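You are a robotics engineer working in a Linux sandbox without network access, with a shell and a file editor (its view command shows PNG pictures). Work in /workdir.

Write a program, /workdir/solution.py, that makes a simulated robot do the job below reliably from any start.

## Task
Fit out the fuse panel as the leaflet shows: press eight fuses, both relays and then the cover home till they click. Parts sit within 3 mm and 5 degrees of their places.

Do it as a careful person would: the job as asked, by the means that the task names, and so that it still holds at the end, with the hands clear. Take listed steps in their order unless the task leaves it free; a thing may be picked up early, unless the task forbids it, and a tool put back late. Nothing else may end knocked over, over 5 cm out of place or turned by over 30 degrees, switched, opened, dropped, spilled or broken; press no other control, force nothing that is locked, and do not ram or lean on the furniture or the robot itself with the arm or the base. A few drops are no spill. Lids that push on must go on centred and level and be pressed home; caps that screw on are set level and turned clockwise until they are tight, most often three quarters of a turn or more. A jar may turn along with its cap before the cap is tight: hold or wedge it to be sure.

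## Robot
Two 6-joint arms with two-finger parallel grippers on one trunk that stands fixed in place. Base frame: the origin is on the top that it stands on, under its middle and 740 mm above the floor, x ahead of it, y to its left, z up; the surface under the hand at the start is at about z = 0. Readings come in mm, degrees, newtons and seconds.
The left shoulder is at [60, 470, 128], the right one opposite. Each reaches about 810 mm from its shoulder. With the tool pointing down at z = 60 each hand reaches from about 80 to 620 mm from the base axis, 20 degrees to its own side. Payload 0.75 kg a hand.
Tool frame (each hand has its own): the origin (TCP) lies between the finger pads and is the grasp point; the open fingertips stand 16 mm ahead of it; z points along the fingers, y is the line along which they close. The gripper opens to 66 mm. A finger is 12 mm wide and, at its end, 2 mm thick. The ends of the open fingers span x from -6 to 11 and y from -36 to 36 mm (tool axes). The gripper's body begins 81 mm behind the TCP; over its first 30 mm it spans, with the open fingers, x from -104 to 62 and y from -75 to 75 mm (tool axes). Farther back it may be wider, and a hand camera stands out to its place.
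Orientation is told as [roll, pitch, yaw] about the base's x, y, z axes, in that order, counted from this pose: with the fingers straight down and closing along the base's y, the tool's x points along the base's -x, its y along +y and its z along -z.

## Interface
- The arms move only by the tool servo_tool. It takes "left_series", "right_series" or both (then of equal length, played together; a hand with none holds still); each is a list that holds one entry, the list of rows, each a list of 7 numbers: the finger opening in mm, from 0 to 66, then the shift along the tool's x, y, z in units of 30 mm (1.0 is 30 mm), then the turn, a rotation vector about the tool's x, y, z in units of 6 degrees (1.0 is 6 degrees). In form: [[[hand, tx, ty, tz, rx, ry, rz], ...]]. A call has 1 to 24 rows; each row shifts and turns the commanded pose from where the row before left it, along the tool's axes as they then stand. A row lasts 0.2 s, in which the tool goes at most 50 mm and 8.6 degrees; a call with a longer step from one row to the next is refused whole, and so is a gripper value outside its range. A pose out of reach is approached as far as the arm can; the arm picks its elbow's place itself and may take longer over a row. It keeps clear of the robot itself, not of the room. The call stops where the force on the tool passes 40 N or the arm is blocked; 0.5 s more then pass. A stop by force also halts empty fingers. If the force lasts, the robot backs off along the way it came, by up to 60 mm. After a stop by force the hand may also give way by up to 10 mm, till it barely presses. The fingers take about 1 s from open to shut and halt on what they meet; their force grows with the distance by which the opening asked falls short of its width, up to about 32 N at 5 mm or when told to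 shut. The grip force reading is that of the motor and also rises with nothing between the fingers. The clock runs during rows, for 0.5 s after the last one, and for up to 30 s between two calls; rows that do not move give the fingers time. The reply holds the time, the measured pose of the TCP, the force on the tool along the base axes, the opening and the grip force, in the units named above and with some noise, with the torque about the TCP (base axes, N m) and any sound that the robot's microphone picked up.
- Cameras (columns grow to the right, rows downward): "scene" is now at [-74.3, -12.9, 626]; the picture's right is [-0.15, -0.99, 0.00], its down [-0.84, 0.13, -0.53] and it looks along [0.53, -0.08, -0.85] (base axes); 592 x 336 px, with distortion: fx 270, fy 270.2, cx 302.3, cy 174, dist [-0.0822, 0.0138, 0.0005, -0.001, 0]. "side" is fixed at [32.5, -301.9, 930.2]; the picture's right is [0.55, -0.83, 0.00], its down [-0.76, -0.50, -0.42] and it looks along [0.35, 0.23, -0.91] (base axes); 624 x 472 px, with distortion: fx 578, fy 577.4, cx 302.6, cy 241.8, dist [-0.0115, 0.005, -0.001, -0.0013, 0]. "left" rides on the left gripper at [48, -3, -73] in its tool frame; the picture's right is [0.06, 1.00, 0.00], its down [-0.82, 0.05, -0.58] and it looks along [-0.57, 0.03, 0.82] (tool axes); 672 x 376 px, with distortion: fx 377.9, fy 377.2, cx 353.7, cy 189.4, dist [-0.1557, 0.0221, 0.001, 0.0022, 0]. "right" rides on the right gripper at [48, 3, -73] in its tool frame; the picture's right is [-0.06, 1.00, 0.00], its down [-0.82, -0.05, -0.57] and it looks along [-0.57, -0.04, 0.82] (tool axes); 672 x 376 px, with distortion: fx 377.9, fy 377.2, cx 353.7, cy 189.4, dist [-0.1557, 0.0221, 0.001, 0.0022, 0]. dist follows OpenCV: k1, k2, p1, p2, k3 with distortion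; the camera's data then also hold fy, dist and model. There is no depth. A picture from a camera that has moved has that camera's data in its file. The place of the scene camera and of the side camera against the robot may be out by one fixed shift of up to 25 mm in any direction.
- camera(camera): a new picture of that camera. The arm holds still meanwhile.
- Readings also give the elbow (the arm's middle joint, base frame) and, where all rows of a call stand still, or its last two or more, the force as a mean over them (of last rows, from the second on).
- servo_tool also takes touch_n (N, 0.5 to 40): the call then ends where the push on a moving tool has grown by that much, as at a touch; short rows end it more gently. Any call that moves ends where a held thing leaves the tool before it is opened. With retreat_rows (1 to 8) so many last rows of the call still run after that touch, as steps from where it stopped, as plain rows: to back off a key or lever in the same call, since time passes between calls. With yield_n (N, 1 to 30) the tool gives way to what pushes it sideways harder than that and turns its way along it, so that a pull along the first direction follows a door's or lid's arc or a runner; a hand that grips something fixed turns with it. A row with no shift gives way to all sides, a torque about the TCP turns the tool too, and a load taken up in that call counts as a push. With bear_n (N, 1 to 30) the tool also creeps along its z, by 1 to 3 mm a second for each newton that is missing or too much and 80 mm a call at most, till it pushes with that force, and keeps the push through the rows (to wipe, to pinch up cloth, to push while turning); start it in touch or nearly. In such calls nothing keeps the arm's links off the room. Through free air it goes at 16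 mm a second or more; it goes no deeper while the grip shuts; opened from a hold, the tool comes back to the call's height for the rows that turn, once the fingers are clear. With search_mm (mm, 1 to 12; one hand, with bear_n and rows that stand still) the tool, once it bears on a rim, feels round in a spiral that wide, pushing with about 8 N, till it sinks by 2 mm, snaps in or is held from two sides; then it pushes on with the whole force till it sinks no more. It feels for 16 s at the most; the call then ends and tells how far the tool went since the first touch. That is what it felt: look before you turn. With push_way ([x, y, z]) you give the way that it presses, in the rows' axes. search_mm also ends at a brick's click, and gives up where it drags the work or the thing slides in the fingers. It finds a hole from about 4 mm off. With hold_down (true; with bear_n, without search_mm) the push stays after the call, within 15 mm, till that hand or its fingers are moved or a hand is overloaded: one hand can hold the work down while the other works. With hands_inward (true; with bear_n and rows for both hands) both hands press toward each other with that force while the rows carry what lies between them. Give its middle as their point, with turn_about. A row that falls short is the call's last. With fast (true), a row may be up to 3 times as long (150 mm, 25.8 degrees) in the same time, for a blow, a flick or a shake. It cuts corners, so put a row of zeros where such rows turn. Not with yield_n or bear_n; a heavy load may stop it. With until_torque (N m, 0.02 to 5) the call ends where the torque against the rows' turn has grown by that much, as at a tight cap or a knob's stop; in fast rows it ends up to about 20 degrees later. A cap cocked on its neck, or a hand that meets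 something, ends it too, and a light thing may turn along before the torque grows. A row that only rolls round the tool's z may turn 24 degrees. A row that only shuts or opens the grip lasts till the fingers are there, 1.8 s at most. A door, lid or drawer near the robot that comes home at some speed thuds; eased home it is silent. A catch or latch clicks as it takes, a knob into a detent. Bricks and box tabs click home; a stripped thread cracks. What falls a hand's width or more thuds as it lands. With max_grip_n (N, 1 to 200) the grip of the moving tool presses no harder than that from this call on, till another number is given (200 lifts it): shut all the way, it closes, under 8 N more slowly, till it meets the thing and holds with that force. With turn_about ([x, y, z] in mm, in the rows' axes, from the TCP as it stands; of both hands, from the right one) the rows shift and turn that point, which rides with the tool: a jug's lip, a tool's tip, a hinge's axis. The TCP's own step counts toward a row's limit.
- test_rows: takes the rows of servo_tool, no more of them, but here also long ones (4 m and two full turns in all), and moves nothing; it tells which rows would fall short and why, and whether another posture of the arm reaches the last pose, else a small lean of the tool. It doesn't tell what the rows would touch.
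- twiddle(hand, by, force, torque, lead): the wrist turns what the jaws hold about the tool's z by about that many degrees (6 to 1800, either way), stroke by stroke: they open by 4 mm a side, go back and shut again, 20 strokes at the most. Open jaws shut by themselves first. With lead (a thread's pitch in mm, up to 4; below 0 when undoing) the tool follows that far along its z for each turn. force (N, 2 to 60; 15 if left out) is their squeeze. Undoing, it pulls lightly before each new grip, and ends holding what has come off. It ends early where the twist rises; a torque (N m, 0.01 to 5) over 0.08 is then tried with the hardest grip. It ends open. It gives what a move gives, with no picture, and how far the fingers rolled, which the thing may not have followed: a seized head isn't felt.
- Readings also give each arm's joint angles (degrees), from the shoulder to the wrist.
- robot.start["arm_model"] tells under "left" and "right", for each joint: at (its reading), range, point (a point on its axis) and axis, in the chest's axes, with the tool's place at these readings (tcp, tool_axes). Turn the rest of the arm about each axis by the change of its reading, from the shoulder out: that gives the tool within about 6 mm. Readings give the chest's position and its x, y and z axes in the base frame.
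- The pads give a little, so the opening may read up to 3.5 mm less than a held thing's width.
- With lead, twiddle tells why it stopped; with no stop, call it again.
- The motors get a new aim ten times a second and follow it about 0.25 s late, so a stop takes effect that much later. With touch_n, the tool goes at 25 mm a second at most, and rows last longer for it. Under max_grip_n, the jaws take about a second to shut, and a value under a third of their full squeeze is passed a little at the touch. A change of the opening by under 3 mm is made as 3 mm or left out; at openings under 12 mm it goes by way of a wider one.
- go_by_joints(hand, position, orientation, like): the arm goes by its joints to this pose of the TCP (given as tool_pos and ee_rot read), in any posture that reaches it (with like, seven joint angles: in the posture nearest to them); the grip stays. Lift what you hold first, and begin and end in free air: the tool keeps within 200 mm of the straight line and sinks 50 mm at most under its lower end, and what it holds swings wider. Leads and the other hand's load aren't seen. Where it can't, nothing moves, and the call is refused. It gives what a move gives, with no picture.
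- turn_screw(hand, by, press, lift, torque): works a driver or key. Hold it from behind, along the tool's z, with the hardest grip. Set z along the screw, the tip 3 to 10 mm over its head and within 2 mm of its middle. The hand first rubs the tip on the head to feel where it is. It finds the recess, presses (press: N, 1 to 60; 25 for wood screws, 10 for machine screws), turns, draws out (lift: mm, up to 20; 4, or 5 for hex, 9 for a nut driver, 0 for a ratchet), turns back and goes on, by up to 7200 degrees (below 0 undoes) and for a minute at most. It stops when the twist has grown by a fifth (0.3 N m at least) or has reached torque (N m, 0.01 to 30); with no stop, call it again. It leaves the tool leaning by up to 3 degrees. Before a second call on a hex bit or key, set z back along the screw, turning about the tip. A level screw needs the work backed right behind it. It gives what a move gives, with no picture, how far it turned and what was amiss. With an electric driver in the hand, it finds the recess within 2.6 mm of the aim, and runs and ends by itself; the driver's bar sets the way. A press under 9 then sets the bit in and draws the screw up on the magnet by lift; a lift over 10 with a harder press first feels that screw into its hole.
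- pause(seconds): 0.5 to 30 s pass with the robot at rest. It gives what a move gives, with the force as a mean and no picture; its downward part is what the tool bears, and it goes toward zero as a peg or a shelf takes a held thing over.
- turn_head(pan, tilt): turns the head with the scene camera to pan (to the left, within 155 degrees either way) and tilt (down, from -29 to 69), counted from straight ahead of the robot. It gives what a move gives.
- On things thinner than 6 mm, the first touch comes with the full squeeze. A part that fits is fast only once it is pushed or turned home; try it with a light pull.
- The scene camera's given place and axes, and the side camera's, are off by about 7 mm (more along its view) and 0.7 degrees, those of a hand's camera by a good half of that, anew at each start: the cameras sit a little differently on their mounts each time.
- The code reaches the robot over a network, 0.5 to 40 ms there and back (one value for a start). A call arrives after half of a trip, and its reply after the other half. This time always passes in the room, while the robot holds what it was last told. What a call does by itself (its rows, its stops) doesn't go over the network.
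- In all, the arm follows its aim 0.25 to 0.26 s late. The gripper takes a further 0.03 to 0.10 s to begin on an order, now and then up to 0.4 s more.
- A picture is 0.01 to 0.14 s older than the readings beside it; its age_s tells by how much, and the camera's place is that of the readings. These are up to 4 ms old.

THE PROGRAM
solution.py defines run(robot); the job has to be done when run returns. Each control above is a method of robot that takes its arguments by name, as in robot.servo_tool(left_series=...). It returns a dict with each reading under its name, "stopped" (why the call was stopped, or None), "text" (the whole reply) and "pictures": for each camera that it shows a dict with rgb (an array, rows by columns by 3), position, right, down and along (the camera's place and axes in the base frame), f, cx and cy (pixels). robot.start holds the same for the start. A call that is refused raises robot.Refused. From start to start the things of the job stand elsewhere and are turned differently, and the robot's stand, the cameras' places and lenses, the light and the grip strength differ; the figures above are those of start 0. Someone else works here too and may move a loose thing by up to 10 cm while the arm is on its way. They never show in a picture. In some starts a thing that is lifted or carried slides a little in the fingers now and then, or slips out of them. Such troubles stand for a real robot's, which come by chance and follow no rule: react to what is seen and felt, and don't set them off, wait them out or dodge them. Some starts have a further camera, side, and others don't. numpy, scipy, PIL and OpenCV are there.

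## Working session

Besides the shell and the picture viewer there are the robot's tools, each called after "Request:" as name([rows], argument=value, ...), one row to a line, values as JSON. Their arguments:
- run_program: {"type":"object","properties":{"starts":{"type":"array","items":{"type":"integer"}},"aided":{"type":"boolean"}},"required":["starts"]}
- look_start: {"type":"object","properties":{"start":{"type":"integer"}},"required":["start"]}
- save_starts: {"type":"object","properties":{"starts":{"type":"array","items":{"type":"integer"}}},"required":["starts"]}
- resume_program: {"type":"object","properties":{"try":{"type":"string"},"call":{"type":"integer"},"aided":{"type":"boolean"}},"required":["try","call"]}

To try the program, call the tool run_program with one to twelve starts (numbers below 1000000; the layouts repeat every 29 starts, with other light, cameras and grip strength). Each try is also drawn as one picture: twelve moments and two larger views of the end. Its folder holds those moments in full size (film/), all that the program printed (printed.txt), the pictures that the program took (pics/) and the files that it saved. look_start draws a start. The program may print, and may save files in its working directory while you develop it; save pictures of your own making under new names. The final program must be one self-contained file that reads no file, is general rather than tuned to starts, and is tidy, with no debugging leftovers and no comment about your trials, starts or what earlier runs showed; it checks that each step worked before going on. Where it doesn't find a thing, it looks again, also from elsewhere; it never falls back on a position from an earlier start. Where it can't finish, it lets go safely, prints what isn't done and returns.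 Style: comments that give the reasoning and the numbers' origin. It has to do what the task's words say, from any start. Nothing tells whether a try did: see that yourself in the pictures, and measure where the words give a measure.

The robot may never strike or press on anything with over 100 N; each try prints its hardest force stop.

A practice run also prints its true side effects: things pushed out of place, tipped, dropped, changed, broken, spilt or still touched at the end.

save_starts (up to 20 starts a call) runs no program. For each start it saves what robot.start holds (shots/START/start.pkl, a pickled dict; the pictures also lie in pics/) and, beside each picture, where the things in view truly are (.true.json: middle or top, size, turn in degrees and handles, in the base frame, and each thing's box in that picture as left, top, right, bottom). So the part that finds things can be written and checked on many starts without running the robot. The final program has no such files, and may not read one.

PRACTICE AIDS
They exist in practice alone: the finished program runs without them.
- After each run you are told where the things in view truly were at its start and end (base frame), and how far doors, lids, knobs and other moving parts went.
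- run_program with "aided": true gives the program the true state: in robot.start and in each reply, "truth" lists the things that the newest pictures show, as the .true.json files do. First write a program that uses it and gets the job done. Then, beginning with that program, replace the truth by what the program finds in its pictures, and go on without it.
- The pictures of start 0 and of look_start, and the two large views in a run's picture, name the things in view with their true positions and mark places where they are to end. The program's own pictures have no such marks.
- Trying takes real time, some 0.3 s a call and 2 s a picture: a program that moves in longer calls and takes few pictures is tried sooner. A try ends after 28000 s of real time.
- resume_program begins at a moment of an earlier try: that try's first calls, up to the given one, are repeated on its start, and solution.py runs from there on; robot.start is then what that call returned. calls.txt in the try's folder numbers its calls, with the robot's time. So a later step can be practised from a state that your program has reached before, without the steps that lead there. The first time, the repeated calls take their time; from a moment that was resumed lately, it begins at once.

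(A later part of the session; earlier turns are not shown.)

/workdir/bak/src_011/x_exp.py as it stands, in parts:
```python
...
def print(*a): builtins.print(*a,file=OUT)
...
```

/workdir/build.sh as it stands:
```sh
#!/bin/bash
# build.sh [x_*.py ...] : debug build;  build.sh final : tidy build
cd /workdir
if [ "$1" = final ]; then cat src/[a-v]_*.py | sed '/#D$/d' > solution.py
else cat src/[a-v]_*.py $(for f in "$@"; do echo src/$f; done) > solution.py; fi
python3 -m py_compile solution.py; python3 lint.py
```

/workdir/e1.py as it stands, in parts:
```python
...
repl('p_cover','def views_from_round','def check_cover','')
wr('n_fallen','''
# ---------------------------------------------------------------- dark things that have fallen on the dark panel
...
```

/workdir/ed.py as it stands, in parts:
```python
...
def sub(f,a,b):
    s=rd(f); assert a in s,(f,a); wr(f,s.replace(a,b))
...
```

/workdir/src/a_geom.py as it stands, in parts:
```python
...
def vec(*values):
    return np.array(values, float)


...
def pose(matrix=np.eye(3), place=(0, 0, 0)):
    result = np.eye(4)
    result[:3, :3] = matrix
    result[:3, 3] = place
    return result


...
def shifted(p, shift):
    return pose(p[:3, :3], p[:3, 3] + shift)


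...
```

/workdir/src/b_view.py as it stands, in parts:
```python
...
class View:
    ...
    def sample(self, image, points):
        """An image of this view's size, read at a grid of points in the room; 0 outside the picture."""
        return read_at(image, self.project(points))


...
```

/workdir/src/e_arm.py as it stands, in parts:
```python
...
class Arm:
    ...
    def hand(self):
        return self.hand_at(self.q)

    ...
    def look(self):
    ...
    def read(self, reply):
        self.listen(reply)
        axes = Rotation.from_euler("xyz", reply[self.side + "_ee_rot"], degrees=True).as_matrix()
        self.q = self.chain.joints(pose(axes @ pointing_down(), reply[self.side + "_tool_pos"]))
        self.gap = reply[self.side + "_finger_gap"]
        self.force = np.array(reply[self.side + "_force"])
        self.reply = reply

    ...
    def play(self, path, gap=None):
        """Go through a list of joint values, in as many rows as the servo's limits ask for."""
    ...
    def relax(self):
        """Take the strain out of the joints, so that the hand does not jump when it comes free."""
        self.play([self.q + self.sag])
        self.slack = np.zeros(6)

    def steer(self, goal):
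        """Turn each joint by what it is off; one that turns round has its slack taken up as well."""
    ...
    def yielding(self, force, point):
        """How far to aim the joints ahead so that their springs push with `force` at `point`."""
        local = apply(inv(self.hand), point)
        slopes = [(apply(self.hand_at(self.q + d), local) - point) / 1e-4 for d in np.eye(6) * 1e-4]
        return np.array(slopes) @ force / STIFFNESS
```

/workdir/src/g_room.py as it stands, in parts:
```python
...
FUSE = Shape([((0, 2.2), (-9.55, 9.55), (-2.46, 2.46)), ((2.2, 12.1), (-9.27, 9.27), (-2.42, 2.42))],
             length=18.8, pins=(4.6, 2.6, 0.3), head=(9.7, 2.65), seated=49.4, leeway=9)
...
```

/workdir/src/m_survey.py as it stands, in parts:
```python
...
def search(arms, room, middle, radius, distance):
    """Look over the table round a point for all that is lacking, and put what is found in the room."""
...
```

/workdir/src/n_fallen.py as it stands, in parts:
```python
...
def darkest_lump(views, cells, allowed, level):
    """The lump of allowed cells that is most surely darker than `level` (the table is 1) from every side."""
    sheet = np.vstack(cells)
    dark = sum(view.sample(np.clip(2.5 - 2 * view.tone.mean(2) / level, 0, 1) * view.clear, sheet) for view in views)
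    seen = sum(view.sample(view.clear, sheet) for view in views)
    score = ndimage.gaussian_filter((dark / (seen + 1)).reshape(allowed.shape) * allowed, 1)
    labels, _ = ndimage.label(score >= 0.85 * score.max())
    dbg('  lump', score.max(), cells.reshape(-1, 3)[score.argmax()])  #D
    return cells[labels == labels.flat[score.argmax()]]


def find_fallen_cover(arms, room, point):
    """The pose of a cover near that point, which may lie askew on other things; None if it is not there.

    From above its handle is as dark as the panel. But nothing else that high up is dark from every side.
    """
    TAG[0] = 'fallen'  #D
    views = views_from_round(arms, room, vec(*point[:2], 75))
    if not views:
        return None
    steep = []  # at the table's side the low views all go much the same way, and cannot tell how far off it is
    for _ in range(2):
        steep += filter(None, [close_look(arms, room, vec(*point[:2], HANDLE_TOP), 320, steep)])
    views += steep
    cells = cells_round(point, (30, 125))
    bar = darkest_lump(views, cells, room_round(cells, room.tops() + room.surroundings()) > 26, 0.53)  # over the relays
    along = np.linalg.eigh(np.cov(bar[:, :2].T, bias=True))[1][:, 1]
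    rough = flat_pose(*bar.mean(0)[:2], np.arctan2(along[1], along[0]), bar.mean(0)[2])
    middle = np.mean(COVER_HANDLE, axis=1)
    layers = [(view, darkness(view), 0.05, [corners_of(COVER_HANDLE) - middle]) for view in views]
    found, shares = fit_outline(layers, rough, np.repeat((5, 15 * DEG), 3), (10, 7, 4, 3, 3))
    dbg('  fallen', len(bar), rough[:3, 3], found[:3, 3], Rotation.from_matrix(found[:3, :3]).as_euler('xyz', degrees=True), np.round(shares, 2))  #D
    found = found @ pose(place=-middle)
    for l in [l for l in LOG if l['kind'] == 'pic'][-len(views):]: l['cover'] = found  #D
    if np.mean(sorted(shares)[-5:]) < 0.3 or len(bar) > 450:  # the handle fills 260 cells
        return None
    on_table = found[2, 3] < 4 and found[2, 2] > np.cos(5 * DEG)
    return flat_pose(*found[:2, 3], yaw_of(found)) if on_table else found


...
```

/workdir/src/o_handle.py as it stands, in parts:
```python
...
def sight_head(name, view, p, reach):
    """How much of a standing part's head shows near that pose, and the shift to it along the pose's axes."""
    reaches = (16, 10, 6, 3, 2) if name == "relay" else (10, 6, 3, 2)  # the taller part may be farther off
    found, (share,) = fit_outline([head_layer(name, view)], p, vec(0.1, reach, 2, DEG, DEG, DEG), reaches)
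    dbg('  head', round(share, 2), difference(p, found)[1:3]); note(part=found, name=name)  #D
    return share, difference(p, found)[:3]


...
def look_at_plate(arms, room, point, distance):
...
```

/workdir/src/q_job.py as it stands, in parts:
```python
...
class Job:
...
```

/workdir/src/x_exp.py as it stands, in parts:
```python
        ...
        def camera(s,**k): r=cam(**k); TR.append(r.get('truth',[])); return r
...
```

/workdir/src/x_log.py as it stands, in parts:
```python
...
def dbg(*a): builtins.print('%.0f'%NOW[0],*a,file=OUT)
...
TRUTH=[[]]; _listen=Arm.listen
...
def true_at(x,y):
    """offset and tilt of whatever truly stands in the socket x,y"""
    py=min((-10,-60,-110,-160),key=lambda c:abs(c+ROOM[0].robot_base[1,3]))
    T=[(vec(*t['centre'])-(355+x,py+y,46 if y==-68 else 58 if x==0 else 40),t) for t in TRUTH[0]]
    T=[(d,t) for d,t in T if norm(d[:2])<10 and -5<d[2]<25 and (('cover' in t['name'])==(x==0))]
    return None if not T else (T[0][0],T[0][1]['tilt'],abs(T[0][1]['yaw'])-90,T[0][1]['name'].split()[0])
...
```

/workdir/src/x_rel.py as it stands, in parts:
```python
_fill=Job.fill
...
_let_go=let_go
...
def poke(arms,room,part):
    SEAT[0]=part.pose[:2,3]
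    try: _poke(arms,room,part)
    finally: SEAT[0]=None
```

```bash
cd /workdir && cat src/p_cover.py src/q_job.py src/x_log.py src/x_drop.py src/x_m1.py src/x_m2.py
```

```text
# ---------------------------------------------------------------- the cover

COVER_SKIN = skin(COVER, 25)


def cover_places(room):
    """Yield poses in which the cover would stand free on the table, the nearest to the panel first."""
    blocks = room.blocks(COVER)
    for spot in free_spots(room, COVER):
        for heading in np.arange(0, 360, 20) * DEG:
            if distances(apply(flat_pose(*spot[:2], heading, 5), COVER_SKIN), blocks).min() > 14:
                yield flat_pose(*spot[:2], heading)


def check_cover(arm, view):
    """Measure where the handle sits in the fingers. A tilt hardly shows, so it is left as it was."""
    hand = view.pose @ arm.tips
    fits = [fit_cover(view, hand @ arm.in_hand, vec(3, 1, 3, 0.1 * DEG, 0.2 * DEG, DEG), False, reaches)
            for reaches in ((3, 2, 2), (16, 10, 7, 4, 2))]  # a wide search may be led astray by the words below
    found, (share,) = max(fits, key=lambda fit: fit[1])
    dbg('  cover held', round(share, 2), difference(hand @ arm.in_hand, found) / np.repeat((1, DEG), 3)); note(cover=found)  #D
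    if share < 0.4:
        raise Setback("the cover does not hang in the fingers as it should")
    arm.in_hand = inv(hand) @ found


def take_cover(arms, arm, room, grip):
    """Take the cover by its handle, and measure how it hangs."""
    park_others(arms, arm, room)
    TAG[0] = 'cover'  #D
    travel(arm, room, shifted(room.cover @ grip, Z * 60), OPEN)
    on_table = abs(room.cover[2, 3]) < 4 and room.cover[2, 2] > 0.9999
    for height in (60, 12) if on_table else ():  # only there does its handle show well from above
        arm.sink(shifted(room.cover @ grip, Z * height), 3 if height > 12 else 0.6)
        found, shares = fit_cover(arm.look(), room.cover, vec(4, 4, 2, 0.3 * DEG, 0.3 * DEG, 2 * DEG))
        dbg('  cover fit', np.round(shares, 2), difference(room.cover, found) / np.repeat((1, DEG), 3)); note(cover=found)  #D
        if shares[0] < 0.4:
            raise room.lose(COVER, room.cover[:3, 3], "the cover is no longer there")
        room.cover = flat_pose(*found[:2, 3], yaw_of(found), found[2, 3])
    arm.rest(1, COVER_GAP)
    arm.sink(room.cover @ grip)
    dbg('  sunk', arm.hand[:3, 3] - (room.cover @ grip)[:3, 3], arm.force)  #D
    if arm.hand[2, 3] > (room.cover @ grip)[2, 3] + 6:
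        raise room.lose(COVER, room.cover[:3, 3], "the fingers landed on something")
    grasp(arm, COVER, room.cover, COVER_SKIN)
    arm.shift(Z * 30)
    check_cover(arm, arm.look())


def set_cover_down(arm, room, place):
    travel(arm, room, shifted(place @ inv(arm.in_hand), Z * 15))
    arm.sink(shifted(place @ inv(arm.in_hand), -Z * 2), 2)
    let_go(arm, COVER_GAP, 60)
    room.cover = place


def fit_on(arm, room, seat):
    """Lower the held cover round the plate and press it till it clicks; then let go."""
    TAG[0] = 'fit'  #D
    entry = PLATE_TOP - seat[2, 3]
    travel(arm, room, shifted(seat @ inv(arm.in_hand), Z * (entry + 40)))
    # It has 2 mm of play round the plate. An unseen tilt in the fingers shifts its rim lengthwise.
    for along in (0, 2.5, -2.5):
        aimed = seat @ pose(place=along * X)
        for height in (entry + 28, entry + 10, entry + 3):  # the relays stand 21 mm over the plate
            arm.sink(shifted(aimed @ inv(arm.in_hand), Z * height))
            check_cover(arm, fix_by_words(arm))
        clicked, _ = seat_held(arm, aimed, entry, apply(seat, Z * COVER[2][1]), 33)
        arm.look(); note(cover=arm.hand @ arm.in_hand)  #D
        if clicked:
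            let_go(arm, COVER_GAP, 60)
            arm.trim, room.cover = np.eye(4), seat
            return
        dbg('  MISSED', (arm.hand @ arm.in_hand)[2, 3] - seat[2, 3])  #D
        arm.rise(45)
    raise Setback("the cover does not click")

# ---------------------------------------------------------------- the job

TRIES = 12  # for each step


class Job:
    def __init__(self, robot):
        self.robot = robot
        self.room = Room(self.find_panel())
        self.arms = [Arm(robot, side, self.room) for side in ("right", "left")]
        self.inserting, self.cover_order = False, cycle((1, -1))

    def find_panel(self):
        picture = self.robot.start["pictures"]["scene"]
        for pan, tilt in ((0, 58), (-25, 52), (25, 52), (0, 45)):
            score, panel, _ = match_panel(View(picture), (150, 550), (-350, 350), np.arange(-30, 31, 3) * DEG)
            if score > 0.6:
                return panel
            self.robot.turn_head(pan=pan, tilt=tilt)
            picture = self.robot.camera(camera="scene")["pictures"]["scene"]
        raise Setback("the panel was not found")

    def get_ready(self, arm):
        TAG[0] = 'cal'  #D
        park_others(self.arms, arm, self.room)
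        calibrate(arm, self.room)

    def measure_leaflet(self):
        room, views = self.room, []
        TAG[0] = 'leaflet'  #D
        for _ in range(2):
            view = close_look(self.arms, room, apply(room.leaflet, DRAWING).mean(0) + 30 * X, 300, views)
            views += [view] if view else []
            found = view and find_leaflet(views, room.leaflet)
            dbg('leaflet', None if found is None else (found[:2, 3], yaw_of(found) / DEG))  #D
            if found is not None:
                room.leaflet = found
                break

    def find(self, name):
        """Look for what is lacking of that name: where it was last, then everywhere. One has to turn up."""
        arms, room, place = self.arms, self.room, self.room.last_seen.get(name)
        if place is not None:
            looks = [lambda: search(arms, room, place, 130, 260),  # it may have been moved by 10 cm
                     lambda: search_fallen(arms, room, name, place)]
            # From above, a cover that lies askew may pass for level: so the two looks take turns to go first.
            for look in looks[::next(self.cover_order) if name == "cover" else 1]:
                TAG[0] = 'search'  #D
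                if room.lacks(name):
                    look()
        TAG[0] = 'search'  #D
        for distance in (300, 240):
            if room.lacks(name) or room.holder is None:
                search(arms, room, np.zeros(3), 900, distance)
        if not room.lacks(name):
            room.last_seen.pop(name, None)
        elif not room.loose(name):
            raise Setback(f"no {name} is to be seen")

    def make_safe(self):
        """After a setback: lift the hands clear, and put down what they still hold."""
        room = self.room
        TAG[0] = 'safe'  #D
        for arm in self.arms:
            arm.trim = np.eye(4)
            if arm.held is not None:
                arm.rest(1, 0)
            if arm.held is not None and arm.gap < 1.5:
                room.lose(arm.held, arm.hand[:3, 3], "dropped")
                arm.held, arm.load = None, np.zeros((0, 3))
            if arm.held is None:
                arm.rest(1, max(arm.gap + 6, arm.gap_aim))
            if arm.hand[2, 3] < TRAVEL_HEIGHT:
                arm.rise(20)
            arm.play(raised(arm, arm.hand_at(arm.aim), min(arm.hand[2, 3] + 40, TRAVEL_HEIGHT + 30))[1:])
            arm.resume()
            if arm.held is COVER:
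                places = (place for place in cover_places(room) if room.allows(arm, place @ inv(arm.in_hand), COVER_GAP, COVER))
                set_cover_down(arm, room, first_of(places, "no room to put the cover down"))
            elif arm.held is not None:
                part, gap = arm.held, opening(arm.gap, 5)
                puts = (laid_down(part.shape, arm.hand, arm.hand @ arm.in_hand, lying) for lying in open_places(room, part))
                put = first_of((put for put in puts if room.allows(arm, put, gap, part)), "no room to put the part down")
                lay_down(self.arms, arm, room, put, gap)

    def move_one(self, parts, ways):
        """Lay one of the parts ready; failing that, carry or drag it into the open. Returns which."""
        room = self.room
        goals = [(part, stagings(arm, room, part, grip), True) for arm, grip in ways for part in parts]
        goals += [(part, islice(open_places(room, part), 0, None, 7), flat) for flat in (True, False) for part in parts]
        for part, places, flat in goals:
            plan = plan_fetch(nearest_first(self.arms, part.middle), room, part, list(islice(places, 60)), flat)
            if plan:
                dbg('fetch', part.name, part.middle, plan[0].side, 'gap', round(plan[2], 1), 'lean', round(np.arcsin(plan[1][2, 0]) / DEG), '->', plan[3][:3, 3])  #D
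                fetch(self.arms, room, part, *plan)
                return part
        for part in parts:
            plan = plan_drag(nearest_first(self.arms, part.middle), room, part)
            if plan:
                dbg('DRAG', part.name, part.middle, plan[0].side, plan[1][:3, 2], plan[2])  #D
                drag(self.arms, room, part, *plan)
                return part
        room.tried.clear()  # nothing new is left, so what has failed once gets another chance
        raise Setback("no way to pick the part up")

    def bring(self, name, ways):
        """Fetch a part of that name till one lies ready for one of the ways to take it: (part, arm, grip)."""
        room, moved = self.room, None
        for count in range(5):
            # One that has fallen on the plate is in the way, so it goes first.
            parts = [part for part in room.loose(name) if part.middle[2] > PLATE_TOP] or room.loose(name)
            for part, (arm, grip) in product(parts, ways):
                if lies_ready(arm, room, part, grip):
                    return part, arm, grip
            if count > 1:  # the first move may only have freed it, or toppled it any way round
                room.awkward.append(moved.middle)
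            moved = self.move_one(parts, ways)
        raise Setback("the part does not come to lie as it should")

    def fill(self, name, x, y):
        arms, room, seat = self.arms, self.room, seat_of(shape_of(name), x, y)
        if any(part.home and norm((part.pose - seat)[:3, 3]) < 1 for part in room.parts):
            return
        # A part that was lost while it went in may have stayed standing in the socket.
        lost_there, self.inserting = self.inserting and name in room.last_seen, False
        if lost_there and shows_seated(name, look_at_plate(arms, room, seat[:3, 3], 175), seat):
            del room.last_seen[name]
            room.parts.append(Part(name, seat))
            poke(arms, room, room.parts[-1])
            dbg('RESULT poked', name, x, y)  #D
        else:
            self.find(name)
            part, arm, grip = self.bring(name, fittings(arms, shape_of(name), seat))
            dbg('take', name, part.middle, arm.side, round(np.arcsin(-grip[2, 0]) / DEG))  #D
            park_others(arms, arm, room)
            take(arm, room, part, grip)
            self.inserting = True
            check_seated(arms, room, part, insert(arm, room, part, seat))
            self.inserting = False
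            dbg('RESULT', name, x, y)  #D
        room.tried.clear()

    def review(self):
        """Before the cover goes on, look at all ten again: fitting one may have upset another."""
        for socket in SOCKETS:  # there is only something to do if the last look found a socket empty
            self.fill(*socket)
        TAG[0] = 'review'  #D
        view = look_at_plate(self.arms, self.room, Z * PLATE_TOP, 200)
        dbg('review')  #D
        for part in [part for part in self.room.parts if part.home]:
            check_seated(self.arms, self.room, part, view)

    def close(self):
        room, arms = self.room, self.arms[::-1]
        self.find("cover")
        plan = plan_cover(arms, room, room.cover, COVER_SEATS)
        if plan is None:  # no one grip serves both here and on the panel: go by way of another place
            places = (place for place in cover_places(room) if plan_cover(arms, room, place, COVER_SEATS))
            plans = (plan_cover(arms, room, room.cover, [place]) for place in places)
            arm, grip, place = first_of(filter(None, plans), "no way to pick the cover up")
            take_cover(arms, arm, room, grip)
            set_cover_down(arm, room, place)
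            plan = plan_cover(arms, room, room.cover, COVER_SEATS)
        arm, grip, seat = plan
        dbg('cover', arm.side, round(np.arcsin(grip[2, 0]) / DEG))  #D
        take_cover(arms, arm, room, grip)
        fit_on(arm, room, seat)
        dbg('RESULT cover'); arm.look()  #D

    def withdraw(self):
        for arm in self.arms:
            park(arm, self.room)

    def persist(self, step, *args):
        """Try a step till it has worked, making the arms safe after each setback. Returns whether it has."""
        for attempt in range(TRIES):
            try:
                if attempt:
                    self.make_safe()
                step(*args)
                return True
            except (Setback, self.robot.Refused) as setback:
                print("Setback:", setback)
                dbg('SETBACK', setback)  #D
        return False


def first_of(options, why):
    for option in options:
        return option
    raise Setback(why)


def run(robot):
    try:
        job = Job(robot)
    except Setback as setback:
        print("Nothing is done:", setback)
        return
    steps = [(f"getting the {arm.side} arm ready", job.get_ready, arm) for arm in reversed(job.arms)]
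    steps.append(("measuring the leaflet", job.measure_leaflet))
    steps += [(f"{name} at {x:.0f}, {y:.0f} mm from the panel's middle", job.fill, name, x, y) for name, x, y in SOCKETS]
    steps += [("checking the sockets", job.review), ("the cover", job.close)]
    while steps and job.persist(*steps[0][1:]):
        steps.pop(0)
    if steps:
        job.persist(job.make_safe)
        print("Not done:", "; ".join(step[0] for step in steps))
    job.persist(job.withdraw)

import pickle,time,builtins
LOG=[]; TAG=['']; OUT=open('out.txt','w',buffering=1); NOW=[0]
np.set_printoptions(precision=2,suppress=True,linewidth=200)
def dbg(*a): builtins.print('%.0f'%NOW[0],*a,file=OUT)
_read,_look,_learn,_tips=Arm.read,Arm.look,Arm.learn,Arm.find_tips
def rd(R,r):
    _read(R,r); NOW[0]=r['time_s']
    if r.get('heard'): dbg('heard',r['heard'])
    if r.get('stopped'): dbg('STOPPED',r['stopped'][:80])
    if hasattr(R,'trim'): LOG.append(dict(kind='mv',side=R.side,tag=TAG[0],q=R.q,aim=R.aim,hand=R.hand,aimed=R.hand_at(R.aim),F=R.force,gap=R.gap,t=r['time_s']))
def lk(R):
    v=_look(R); d={k:x for k,x in v.__dict__.items() if k in('focal','middle','dist','given','pose')}
    d['grey']=R.grey; d['rgb']=cv2.imencode('.png',v.rgb.astype(np.uint8))[1]; d['clear']=cv2.imencode('.png',v.clear.astype(np.uint8))[1]
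    LOG.append(dict(kind='pic',side=R.side,tag=TAG[0],view=d,q=R.q,hand=R.hand,tips=R.tips,gap=R.gap,t=NOW[0])); return v
def ln(R,v):
    d=difference(R.hand,v.pose@R.tips); _learn(R,v)
    [l for l in LOG if l['kind']=='pic'][-1]['fitted']=v.pose
def tp(R,v):
    ok=_tips(R,v); dbg('tips',ok,(R.mount@R.tips)[:3,3],'res',np.abs([difference(R.hand_at(q),s)/np.repeat((1,DEG),3) for q,s in R.sightings]).max(0),R.model[6:12]/DEG); return ok
Arm.read,Arm.look,Arm.learn,Arm.find_tips=rd,lk,ln,tp
def note(**k): [l for l in LOG if l['kind']=='pic'][-1].update(k)
def snap(arm):
    a={k:v for k,v in arm.__dict__.items() if k not in('robot','room','reply','brightest','chain','held')}; a['chain']=dict(arm.chain.__dict__); room=arm.room
    a['held']='cover' if arm.held is COVER else None if arm.held is None else room.parts.index(arm.held)
    r={k:v for k,v in room.__dict__.items() if k!='parts'}; r['parts']=[(p.name,p.pose,p.home) for p in room.parts]
    return pickle.loads(pickle.dumps((a,r)))
_travel=travel
def travel(arm,room,goal,gap=None):
    s=snap(arm)
    try: _travel(arm,room,goal,gap)
    except Setback as e:
        if 'no free' in str(e): LOG.append(dict(kind='noway',t=NOW[0],snap=s,goal=goal))
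        raise
_run=run
def run(robot):
    try: _run(robot)
    except Exception:
        import traceback; dbg(traceback.format_exc()); raise
    finally: pickle.dump(LOG,open('log.pkl','wb')); dbg('END cpu',round(time.process_time()))
TRUTH=[[]]; _listen=Arm.listen
def ls(R,r):
    _listen(R,r); TRUTH[0]=r.get('truth') or TRUTH[0]
Arm.listen=ls
def true_at(x,y):
    """offset and tilt of whatever truly stands in the socket x,y"""
    py=min((-10,-60,-110,-160),key=lambda c:abs(c+ROOM[0].robot_base[1,3]))
    T=[(vec(*t['centre'])-(355+x,py+y,46 if y==-68 else 58 if x==0 else 40),t) for t in TRUTH[0]]
    T=[(d,t) for d,t in T if norm(d[:2])<10 and -5<d[2]<25 and (('cover' in t['name'])==(x==0))]
    return None if not T else (T[0][0],T[0][1]['tilt'],abs(T[0][1]['yaw'])-90,T[0][1]['name'].split()[0])
ROOM=[None]; SEAT=[None]; _insert=insert; _rd2=Arm.read
def insert(arm,room,part,seat):
    ROOM[0]=room; SEAT[0]=seat[:2,3]
    try: return _insert(arm,room,part,seat)
    finally: SEAT[0]=None
def rd2(R,r):
    _rd2(R,r)
    if SEAT[0] is not None and true_at(*SEAT[0]): dbg('     true',*true_at(*SEAT[0])[:3],'hand',R.hand[:3,3],'roll %.1f'%(np.arcsin(R.hand[2,1])/DEG),'gap',R.gap)
Arm.read=rd2
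_withdraw=Job.withdraw
def wd(job):
    _withdraw(job); ROOM[0]=job.room; TRUTH[0]=job.robot.camera(camera='scene').get('truth')
    if not TRUTH[0]: return
    bad=[]; worst=[0,0]
    for n,x,y in SOCKETS+[('clear',0,0)]:
        t=true_at(x,y); dbg('FINAL',n,x,y,t)
        if t is None or t[3]!=n or norm(t[0])>2.5 or t[1]>4 or abs(t[2])>4: bad.append((n,x,y,t))
        else: worst=np.maximum(worst,(norm(t[0]),t[1]))
    print('VERDICT',bad or 'ok',worst)
Job.withdraw=wd

# test hook: let go of the held thing near the panel now and then
RNG=[None]; DROPS={}
def drop(arm,room,name,where):
    DROPS[name]=DROPS.get(name,0)+1
    arm.shift(where[:3,3]-arm.hand[:3,3]) if norm((where-arm.hand)[:3,3])<70 else travel(arm,room,where)
    arm.rest()
    dbg('DROP',name,(arm.hand@arm.in_hand)[:3,3])
    arm.rest(1,arm.gap+14); arm.rest(3); arm.shift(Z*20)
    raise Setback('test drop')
_fit_on,_insert2,_run2=fit_on,insert,run
def fit_on(arm,room,seat):
    r=RNG[0]
    if DROPS.get('cover',0)==0 and NCOVER:
        drop(arm,room,'cover',shifted(arm.hand,vec(r.uniform(-20,20),r.uniform(-45,0),10)))
    if DROPS.get('cover',0)<NCOVER:
        drop(arm,room,'cover',shifted(pose(rot(Z*r.uniform(-.3,.3)))@seat@inv(arm.in_hand),vec(r.uniform(-50,15),r.uniform(-40,70),r.uniform(42,70))))
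    _fit_on(arm,room,seat)
def insert(arm,room,part,seat):
    r=RNG[0]; key=(part.name,*seat[:2,3].tolist())
    if DROPS.get(key,0)<NPART(part.name):
        drop(arm,room,key,shifted(seat@inv(arm.in_hand),vec(r.uniform(-25,5),r.uniform(-15,15),r.uniform(35,70))))
    return _insert2(arm,room,part,seat)
def run(robot):
    RNG[0]=np.random.default_rng(int(abs(robot.start['left_tool_pos'][0]*1000+robot.start['right_tool_pos'][1]*77)))
    _run2(robot)
NCOVER=4; NPART=lambda n:0
def fill(self,name,x,y):
    if name=='relay' and x<0 or name=='green': _fill(self,name,x,y)
_fill,Job.fill=Job.fill,fill
NCOVER=0; NPART=lambda n:3 if n=='relay' else 1 if n=='green' else 0
def fill(self,name,x,y):
    if name=='relay' or y<0 or name=='brown': _fill(self,name,x,y)
_fill,Job.fill=Job.fill,fill
```

```bash
cd /workdir && cat t_fc.py ed.py && ls runs | tail -30 | tr '\n' ' '
```

```text
from dev import *
import os
PY={0:-10,3:-10,6:-10,7:-110,11:-110,25:-110,27:-110,13:-160}
if not os.path.exists('/tmp/fc.pkl'):
    C=[]
    for d in sorted(glob.glob('runs/020*')+glob.glob('runs/034*')+['runs/025_start45','runs/033_start123','runs/033_start126']):
        L=[l for l in load(d[5:]) if l['kind']=='pic']; groups=[]; prev=None
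        for l in L:
            if l['tag']=='fallen':
                if prev is None or prev['tag']!='fallen' or np.abs(prev.get('cover',0)-l.get('cover',0)).max()>0: groups.append([])
                groups[-1].append(l)
            prev=l
        for g in groups[:4]:
            if 'cover' in g[0] and len(g)>=5: C.append((d[5:],[dict(l) for l in g]))
    pickle.dump(C,open('/tmp/fc.pkl','wb'))
C=pickle.load(open('/tmp/fc.pkl','rb'))
def aim_of(views):
    A=sum(np.eye(3)-np.outer(v.pose[:3,2],v.pose[:3,2]) for v in views[:5]); b=sum((np.eye(3)-np.outer(v.pose[:3,2],v.pose[:3,2]))@v.pose[:3,3] for v in views[:5]); return np.linalg.solve(A,b)
for run,g in C:
    views=[Rec(l)['v'] for l in g]; room=Room(flat_pose(355,PY.get(int(run.split('start')[1])%29,-60),0)); room.holder=flat_pose(0,-200,0); room.leaflet=flat_pose(177,0,0)
    point=aim_of(views); cells=cells_round(point,(30,125)); allowed=room_round(cells,room.tops()+room.surroundings())>26
    sheet=np.vstack(cells); out=[]
    for level,unseen in ((0.53,None),(0.53,0.4),(0.62,0.4),(0.62,0.2)):
        dark=sum(v.sample(np.clip(2.5-2*v.tone.mean(2)/level,0,1)*v.clear,sheet) for v in views); seen=sum(v.sample(v.clear,sheet) for v in views); n=len(views)
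        s=dark/(seen+1) if unseen is None else (dark+unseen*(n-seen))/n
        s=ndimage.gaussian_filter(s.reshape(allowed.shape)*allowed,1); lab,_=ndimage.label(s>=0.85*s.max()); bar=cells[lab==lab.flat[s.argmax()]]
        rest=s*(norm(cells-bar.mean(0))>40)
        out.append('%.2f/%.2f %4d %s'%(s.max(),rest.max(),len(bar),bar.mean(0).round().astype(int)))
    print(run,round(g[0]['t']),len(views),*out,sep=' | ')
def rd(f): return open('/workdir/src/'+f.removesuffix('.py')+'.py').read()
def wr(f,s): open('/workdir/src/'+f.removesuffix('.py')+'.py','w').write(s)
def sub(f,a,b):
    s=rd(f); assert a in s,(f,a); wr(f,s.replace(a,b))
def repl(f,a,b,new):
    """replace from the text a up to (not including) the text b; b None = to the end"""
    s=rd(f); i=s.index(a); j=len(s) if b is None else s.index(b,i+1); wr(f,s[:i]+new+s[j:])
028_start90 028_start93 029_start106 030_start105 030_start106 030_start34 030_start64 031_start100 031_start106 031_start34 031_start64 032_start105 032_start106 032_start64 033_start116 033_start117 033_start118 033_start119 033_start120 033_start121 033_start122 033_start123 033_start124 033_start125 033_start126 033_start127 034_start116 034_start118 034_start123 034_start126 
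```

```bash
cd /workdir && sed -i 's/for level,unseen in ((0.53,None),(0.53,0.4),(0.62,0.4),(0.62,0.2)):/for level,unseen in ((0.53,None),(0.56,0.4),(0.6,0.4)):/' t_fc.py && time python3 t_fc.py
```

```text
020_start1 | 547 | 5 | 0.80/0.64  119 [-28  75  75] | 0.97/0.70  144 [-28  76  75] | 0.97/0.76  186 [-28  77  75]
020_start1 | 608 | 5 | 0.80/0.66  179 [-1 -7 85] | 0.97/0.78  212 [-1 -7 85] | 0.98/0.84  262 [-1 -6 86]
020_start1 | 672 | 5 | 0.80/0.68  209 [19 29 86] | 0.98/0.82  255 [19 29 86] | 0.99/0.86  325 [18 29 86]
020_start25 | 428 | 5 | 0.77/0.63  156 [-37   0  77] | 0.95/0.73  169 [-37   0  77] | 0.97/0.74  206 [-37   1  77]
020_start25 | 492 | 5 | 0.72/0.64  241 [-98   1  64] | 0.90/0.69  274 [-98   1  64] | 0.93/0.70  309 [-97   1  63]
020_start25 | 553 | 5 | 0.73/0.66  113 [ 12 -48  84] | 0.91/0.75  130 [ 11 -48  84] | 0.94/0.78  163 [ 11 -48  85]
020_start5 | 470 | 5 | 0.78/0.75  188 [-82 -14  67] | 0.97/0.77  229 [-82 -15  67] | 0.98/0.80  287 [-83 -16  67]
020_start5 | 534 | 5 | 0.76/0.71  148 [-67 -36  73] | 0.94/0.83  180 [-66 -34  73] | 0.96/0.88  244 [-66 -34  73]
020_start5 | 599 | 5 | 0.72/0.64  133 [-99  19  63] | 0.90/0.79  179 [-98  20  64] | 0.93/0.85  238 [-97  20  64]
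020_start6 | 493 | 5 | 0.81/0.79  215 [26 70 79] | 0.98/0.89  253 [26 70 79] | 0.99/0.92  290 [25 70 79]
020_start6 | 549 | 5 | 0.75/0.67  158 [-80 -28  62] | 0.92/0.76  184 [-80 -28  62] | 0.94/0.81  211 [-80 -27  62]
020_start6 | 608 | 5 | 0.71/0.68  186 [-59  15  81] | 0.89/0.75  206 [-59  15  81] | 0.92/0.81  226 [-59  14  82]
025_start45 | 1423 | 5 | 0.80/0.70  605 [-19 233  42] | 0.99/0.88  697 [-19 233  42] | 1.00/0.91  826 [-19 233  43]
033_start123 | 1249 | 5 | 0.83/0.80  768 [-112  227   42] | 1.00/0.93  789 [-111  225   43] | 1.00/0.94  912 [-111  225   43]
033_start123 | 1290 | 5 | 0.82/0.80 1549 [-220  320   73] | 0.98/0.97  741 [-210  309   72] | 0.99/0.98  782 [-210  309   72]
033_start126 | 1260 | 5 | 0.83/0.76  729 [-10 223  43] | 1.00/0.91  836 [-10 224  43] | 1.00/0.94 1023 [-10 224  44]
033_start126 | 1296 | 5 | 0.83/0.77  731 [ -8 223  43] | 1.00/0.93  846 [ -8 223  43] | 1.00/0.94 1038 [ -8 224  44]
033_start126 | 1334 | 5 | 0.83/0.75  743 [ -9 224  43] | 1.00/0.92  837 [ -8 224  43] | 1.00/0.95 1042 [ -8 225  44]
033_start126 | 1371 | 5 | 0.83/0.78  746 [-12 227  43] | 1.00/0.94  853 [-12 227  43] | 1.00/0.96 1065 [-11 228  43]
034_start116 | 627 | 7 | 0.82/0.67  200 [-5  8 84] | 0.96/0.73  237 [-5  8 84] | 0.98/0.78  304 [-4  8 84]
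034_start116 | 718 | 7 | 0.74/0.66  120 [-75  70  62] | 0.88/0.70  136 [-75  69  62] | 0.93/0.76  165 [-75  70  63]
034_start116 | 787 | 7 | 0.78/0.75  213 [-35 -40  77] | 0.92/0.78  250 [-35 -40  78] | 0.95/0.79  302 [-35 -40  78]
034_start118 | 546 | 7 | 0.81/0.60  136 [-86 190  45] | 0.95/0.63  148 [-86 189  46] | 0.97/0.67  172 [-86 189  46]
034_start118 | 624 | 7 | 0.74/0.56  152 [-74 -29  65] | 0.88/0.69  172 [-74 -29  65] | 0.93/0.74  221 [-74 -29  65]
034_start118 | 692 | 7 | 0.82/0.68  207 [-17 -73  79] | 0.96/0.77  239 [-17 -73  79] | 0.98/0.83  293 [-17 -73  79]
034_start123 | 812 | 7 | 0.83/0.71  156 [  6 211  47] | 0.97/0.70  159 [  7 211  47] | 0.98/0.71  175 [  7 211  46]
034_start123 | 905 | 7 | 0.73/0.70  295 [-158 -131  106] | 0.86/0.75  214 [-97 -32  69] | 0.91/0.78  262 [-97 -31  69]
034_start123 | 1128 | 7 | 0.72/0.69  200 [-159 -135  108] | 0.85/0.68  210 [-97 -32  69] | 0.91/0.71  247 [-97 -32  69]
034_start123 | 1344 | 7 | 0.72/0.69  177 [-158 -134  108] | 0.84/0.69  209 [-97 -32  69] | 0.89/0.72  259 [-97 -32  69]
034_start126 | 543 | 7 | 0.79/0.61  174 [-25 206  46] | 0.93/0.70  181 [-25 206  46] | 0.96/0.70  197 [-25 207  46]
034_start126 | 616 | 7 | 0.79/0.73  168 [-27 208  45] | 0.93/0.69  190 [-27 208  46] | 0.96/0.71  207 [-27 208  46]
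034_start126 | 660 | 7 | 0.78/0.74  175 [-86 201  44] | 0.92/0.68  182 [-86 200  44] | 0.95/0.69  202 [-86 200  45]
034_start126 | 732 | 7 | 0.79/0.57  183 [-48  61  75] | 0.94/0.71  221 [-48  60  75] | 0.97/0.79  268 [-47  60  76]
real	0m34.395s
user	0m32.155s
sys	0m2.034s
```

```bash
cd /workdir && python3 - <<'E'
from ed import *
sub('n_fallen','''    seen = sum(view.sample(view.clear, sheet) for view in views)
    score = ndimage.gaussian_filter((dark / (seen + 1)).reshape(allowed.shape) * allowed, 1)
''','''    unseen = sum(1 - view.sample(view.clear, sheet) for view in views)  # such a view counts a little against a cell
    score = ndimage.gaussian_filter((dark + 0.4 * unseen).reshape(allowed.shape) * allowed / len(views), 1)
''')
sub('n_fallen','> 26, 0.53)','> 26, 0.56)')
sub('n_fallen','the handle fills 260 cells','the handle fills up to 280 cells')
sub('n_fallen','''    return None



def search_fallen''','''    return None


def search_fallen''')
E
grep -n "FINAL" runs/033_start*/out.txt | python3 -c "
import sys,re
for l in sys.stdin:
    m=re.search(r'\]\), ([\d.]+), (-?[\d.e-]+)',l)
    if m and float(m.group(1))>2.2: print(l.strip()[:170])
"
```

```text
runs/033_start119/out.txt:598:1288 FINAL orange 30.0 6 (array([0., 0., 1.]), 3, 0.0, 'orange')
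runs/033_start119/out.txt:599:1288 FINAL blue 30.0 39 (array([0., 0., 1.]), 4, 0.0, 'blue')
runs/033_start120/out.txt:555:1229 FINAL yellow -17.0 39 (array([0., 0., 1.]), 3, 0.0, 'yellow')
runs/033_start121/out.txt:614:1168 FINAL yellow -17.0 39 (array([0., 0., 1.]), 3, 0.0, 'yellow')
```

```bash
cd /workdir && grep -n -B40 "RESULT orange" runs/033_start119/out.txt | cut -c1-170 | tail -42
```

```text
89-462   refit take [0.97] [-0.37 -1.94 -1.84 -1.01 -0.25  0.03]
90-466   sunk [ 0.2 -0.9 -0.6] [-4.4 -6.   3.3]
91-467   gap 17.8
92-468   refit lift [1.] [ 0.31  0.01  0.65  0.25  0.02 -0.13]
93-468   grip [4.34 0.   2.28] [ 3.21 -0.02  2.33]
94-475   fix 5 [ 0.38  0.36  1.03 -0.15  0.1  -0.  ]
95-478      true [-1.  0. 19.] 1 0.0 hand [27.19  5.68 64.76] roll 0.3 gap 17.8
96-479      true [-1.  0. 14.] 0 0.0 hand [26.81  6.09 59.45] roll 0.5 gap 17.8
97-479      true [ 0.  0. 13.] 0 0.0 hand [28.11  5.64 58.36] roll 0.5 gap 17.8
98-479   fix 3 [ 0.24 -0.18 -0.24 -0.11 -0.    0.16]
99-479   head 1.0 [0. 0.]
100-480      true [ 0.  1. 12.] 1 0.0 hand [27.85  7.43 57.93] roll 0.0 gap 17.8
101-480   down 10.5 [0.18 1.41] 11.7 [0.6 2.2 2.3]
102-481      true [ 0.  1. 12.] 1 0.0 hand [27.84  7.1  57.52] roll 0.0 gap 17.8
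103-481   down 9.7 [0.17 1.07] 11.3 [ 1.7  4.2 -1.2]
104-482      true [ 0.  0. 11.] 1 0.0 hand [27.73  5.92 56.33] roll 0.2 gap 17.8
105-482   down 9.3 [ 0.06 -0.11] 10.1 [3.  7.1 1.1]
106-482      true [ 0. -1.  7.] 2 0.0 hand [27.13  5.31 53.16] roll 0.0 gap 17.9
107-482   down 8.1 [-0.54 -0.72] 7.0 [0.8 1.1 3.8]
108-483      true [0. 0. 6.] 2 0.0 hand [27.35  5.98 51.75] roll 0.1 gap 17.9
109-483   down 5.0 [-0.32 -0.03] 5.6 [-3.8 -8.4  3.1]
110-484      true [0. 0. 6.] 2 0.0 hand [27.27  6.26 51.26] roll 0.2 gap 17.9
111-484   down 3.6 [-0.4   0.25] 5.1 [-4.1 -8.9  6.9]
112-484      true [0. 1. 5.] 3 0.0 hand [27.24  7.05 51.09] roll -0.2 gap 17.9
113-484   down 3.1 [-0.45  1.02] 4.9 [-2.5 -0.8  7.4]
114-485      true [0. 1. 5.] 2 0.0 hand [27.62  7.21 50.85] roll -0.2 gap 17.9
115-485   down 2.9 [-0.09  1.18] 4.7 [-2.9  1.9 10.8]
116-486      true [0. 1. 5.] 0 1.0 hand [28.05  7.33 50.77] roll -0.0 gap 17.9
117-486   press 3 [28.05  7.33 50.77] [-5.  -4.9 14.3] 17.9
118-487      true [0. 1. 2.] 1 1.0 hand [28.05  6.83 47.56] roll 0.3 gap 17.9
119-487   press 6 [28.05  6.83 47.56] [-3.8 -7.5 14.3] 17.9
120-487 heard snap
121-487      true [0. 0. 1.] 3 0.0 hand [28.82  5.95 46.45] roll 0.1 gap 17.9
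122-487   press 9 [28.82  5.95 46.45] [-3.6 -5.  19.3] 17.9
123-488      true [0. 0. 1.] 4 0.0 hand [28.92  5.94 46.26] roll 0.1 gap 17.9
124-489      true [0. 0. 1.] 3 0.0 hand [28.54  6.9  46.36] roll -0.1 gap 27.9
125-490      true [0. 0. 1.] 3 0.0 hand [28.98  8.16 58.92] roll -1.2 gap 27.9
126-491      true [0. 0. 1.] 3 0.0 hand [28.89  8.97 78.19] roll -1.1 gap 27.9
127-491   fix 4 [ 0.41 -0.37 -0.41  0.21  0.02 -0.16]
128-491   head 0.99 [-0.49 -0.71]
129:491 RESULT orange 30.0 6
```

```bash
cd /workdir && grep -h "FINAL" runs/0[23]*_start*/out.txt | python3 -c "
import sys,re,collections
C=collections.Counter()
for l in sys.stdin:
    m=re.search(r'FINAL (\w+).*array\(\[(.*)\]\), ([\d.]+), (-?[\d.e-]+)',l)
    if m:
        d=[float(x) for x in m.group(2).split(',')]
        k='relay' if m.group(1)=='relay' else 'cover' if m.group(1)=='clear' else 'fuse'
        C[k,d[2],float(m.group(3))]+=1
for k in sorted(C): print(k,C[k])
"; grep -h -A1 "heard snap" runs/033_start11[6-9]/out.txt | grep true | awk '{print}' | cut -c1-40 | head -50 | column -c 200
```

```text
('cover', 0.0, 0.0) 13
('fuse', 0.0, 0.0) 35
('fuse', 0.0, 1.0) 40
('fuse', 0.0, 2.0) 4
('fuse', 1.0, 0.0) 3
('fuse', 1.0, 1.0) 17
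('fuse', 1.0, 2.0) 13
('fuse', 1.0, 3.0) 3
('fuse', 1.0, 4.0) 1
('relay', 0.0, 0.0) 30
('relay', 0.0, 1.0) 2
('relay', 1.0, 0.0) 1
('relay', 1.0, 1.0) 9
('relay', 1.0, 2.0) 2
('relay', 1.0, 3.0) 2
('relay', 1.0, 5.0) 2bash: column: command not found
```

```bash
cd /workdir && python3 - <<'E'
import glob,re,numpy as np
rows=[]
for f in sorted(glob.glob('runs/03[34]*/out.txt')):
    L=open(f).read().split('\n'); true=None; hand=None; ideal=None
    for i,l in enumerate(L):
        m=re.search(r'true \[(.*?)\] (\d+) (\S+) hand \[(.*?)\]',l)
        if m:
            true=([float(x) for x in m.group(1).split()],int(m.group(2))); h=[float(x) for x in m.group(4).split()]
            if 'heard snap' in L[i-1]: hand=h
        m=re.search(r'down \S+ \[(.*?)\]',l)
        if m: ideal=np.array(h[:2])-[float(x) for x in m.group(1).split()]
        m=re.search(r'RESULT (\w+) (\S+) (\S+)$',l)
        if m and 'head' in L[i-1] and m.group(1)!='relay' and hand:
            o=[float(x) for x in re.search(r'\[(.*)\]',L[i-1]).group(1).split()]
            rows.append((true[1],true[0][2],*o,*(hand[:2]-ideal),float(m.group(2))))
R=np.array(rows); np.set_printoptions(precision=2,suppress=True,linewidth=200)
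for t in range(5):
    r=R[R[:,0]==t]; 
    if len(r): print(t,len(r),'head y',r[:,2].mean().round(2),r[:,2].std().round(2),'head z',r[:,3].mean().round(2),r[:,3].std().round(2),'max',np.abs(r[:,3]).max(),'hand dx',r[:,4].mean().round(2),r[:,4].std().round(2),'dy',r[:,5].mean().round(2),r[:,5].std().round(2))
print(R[R[:,0]>=2])
E
```

```text
0 35 head y -0.23 0.26 head z 0.02 0.22 max 0.46 hand dx 0.2 0.25 dy 0.08 0.35
1 47 head y -0.45 0.34 head z -0.07 0.25 max 0.46 hand dx 0.18 0.4 dy 0.16 0.32
2 9 head y -0.39 0.08 head z -0.18 0.16 max 0.42 hand dx 0.42 0.31 dy 0.14 0.24
3 3 head y -0.36 0.09 head z -0.45 0.19 max 0.71 hand dx 0.63 0.35 dy -0.02 0.14
4 1 head y -0.41 0.0 head z -0.6 0.0 max 0.6 hand dx 0.71 0.0 dy 0.04 0.0
[[  2.     0.    -0.36  -0.14  -0.19  -0.41 -17.  ]
 [  2.     1.    -0.2   -0.39   0.93   0.04  30.  ]
 [  2.     1.    -0.46  -0.04   0.44   0.45 -17.  ]
 [  3.     1.    -0.49  -0.71   1.11  -0.08  30.  ]
 [  4.     1.    -0.41  -0.6    0.71   0.04  30.  ]
 [  3.     1.    -0.28  -0.26   0.53   0.17 -17.  ]
 [  2.     1.    -0.35  -0.11   0.55   0.19 -17.  ]
 [  3.     1.    -0.3   -0.37   0.26  -0.15 -17.  ]
 [  2.     1.    -0.44   0.     0.43   0.23 -17.  ]
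 [  2.     1.    -0.48   0.01   0.29   0.43 -17.  ]
 [  2.     1.    -0.35  -0.42   0.66   0.06 -17.  ]
 [  2.     0.    -0.46  -0.35   0.59   0.16  30.  ]
 [  2.     1.    -0.44  -0.17   0.06   0.12 -17.  ]]
```

```bash
cd /workdir && cat src/x_rel.py && cat > src/x_tilt.py <<'E'

# test hook: lean a clicked fuse on purpose, then try remedies
N=[0]; _let_go=let_go; _check=check_seated
def let_go(arm,gap,rise):
    if SEAT[0] is not None and arm.held.shape is FUSE:
        N[0]+=1; h0=arm.hand; way=(1,-1,1,-1,1,1,-1,1)[N[0]%8]
        dbg('TILT begin',N[0],way)
        for k in range(3):
            arm.steer(shifted(h0,X*way*(k+1)*0.8)); dbg('TILT lean',arm.hand[:3,3]-h0[:3,3],arm.force,true_at(*SEAT[0]))
        if N[0]%2:
            start,spring=arm.aim,arm.yielding(-Z,vec(*SEAT[0],50))
            for f in (6,12,18):
                arm.play([start+spring*f]); dbg('TILT push',f,arm.hand[:3,3]-h0[:3,3],arm.force,true_at(*SEAT[0]))
        arm.relax()
        _let_go(arm,gap,rise); dbg('TILT free',true_at(*SEAT[0]))
    else: _let_go(arm,gap,rise)
def check_seated(arms,room,part,view):
    if part.shape is FUSE and TAG[0]!='review':
        dbg('TILT head',sight_head(part.name,view,shifted(part.pose,Z),1.5))
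        view=look_at_plate(arms,room,part.pose[:3,3],175); dbg('TILT head2',sight_head(part.name,view,shifted(part.pose,Z),1.5))
        poke(arms,room,part); arms[0].look(); arms[1].look(); TRUTH[0]=arms[0].robot.camera(camera='scene').get('truth'); dbg('TILT poked',true_at(*part.pose[:2,3]))
def fill(self,name,x,y):
    if name!='relay': _fill(self,name,x,y)
_fill,Job.fill=Job.fill,fill
Job.close=lambda s:None
E
./build.sh x_log.py x_tilt.py
```

```text
_fill=Job.fill
def fl(job,*s):
    if s in [SOCKETS[k] for k in (0,4,8,9)]: _fill(job,*s)
Job.fill=fl
Job.close=lambda job:None
_let_go=let_go
def let_go(arm,gap,rise):
    if SEAT[0] is None: return _let_go(arm,gap,rise)
    arm.held, arm.load, arm.squeeze = None, np.zeros((0, 3)), FULL_GRIP
    arm.rest(1,arm.gap+6); arm.shift(Y*7*(-1 if SEAT[0][0]>0 else 1),pace=4); arm.shift(Z*rise)
_poke=poke
def poke(arms,room,part):
    SEAT[0]=part.pose[:2,3]
    try: _poke(arms,room,part)
    finally: SEAT[0]=None
ATTR? arm __dict__ 2219
ATTR? room __dict__ 2221
```

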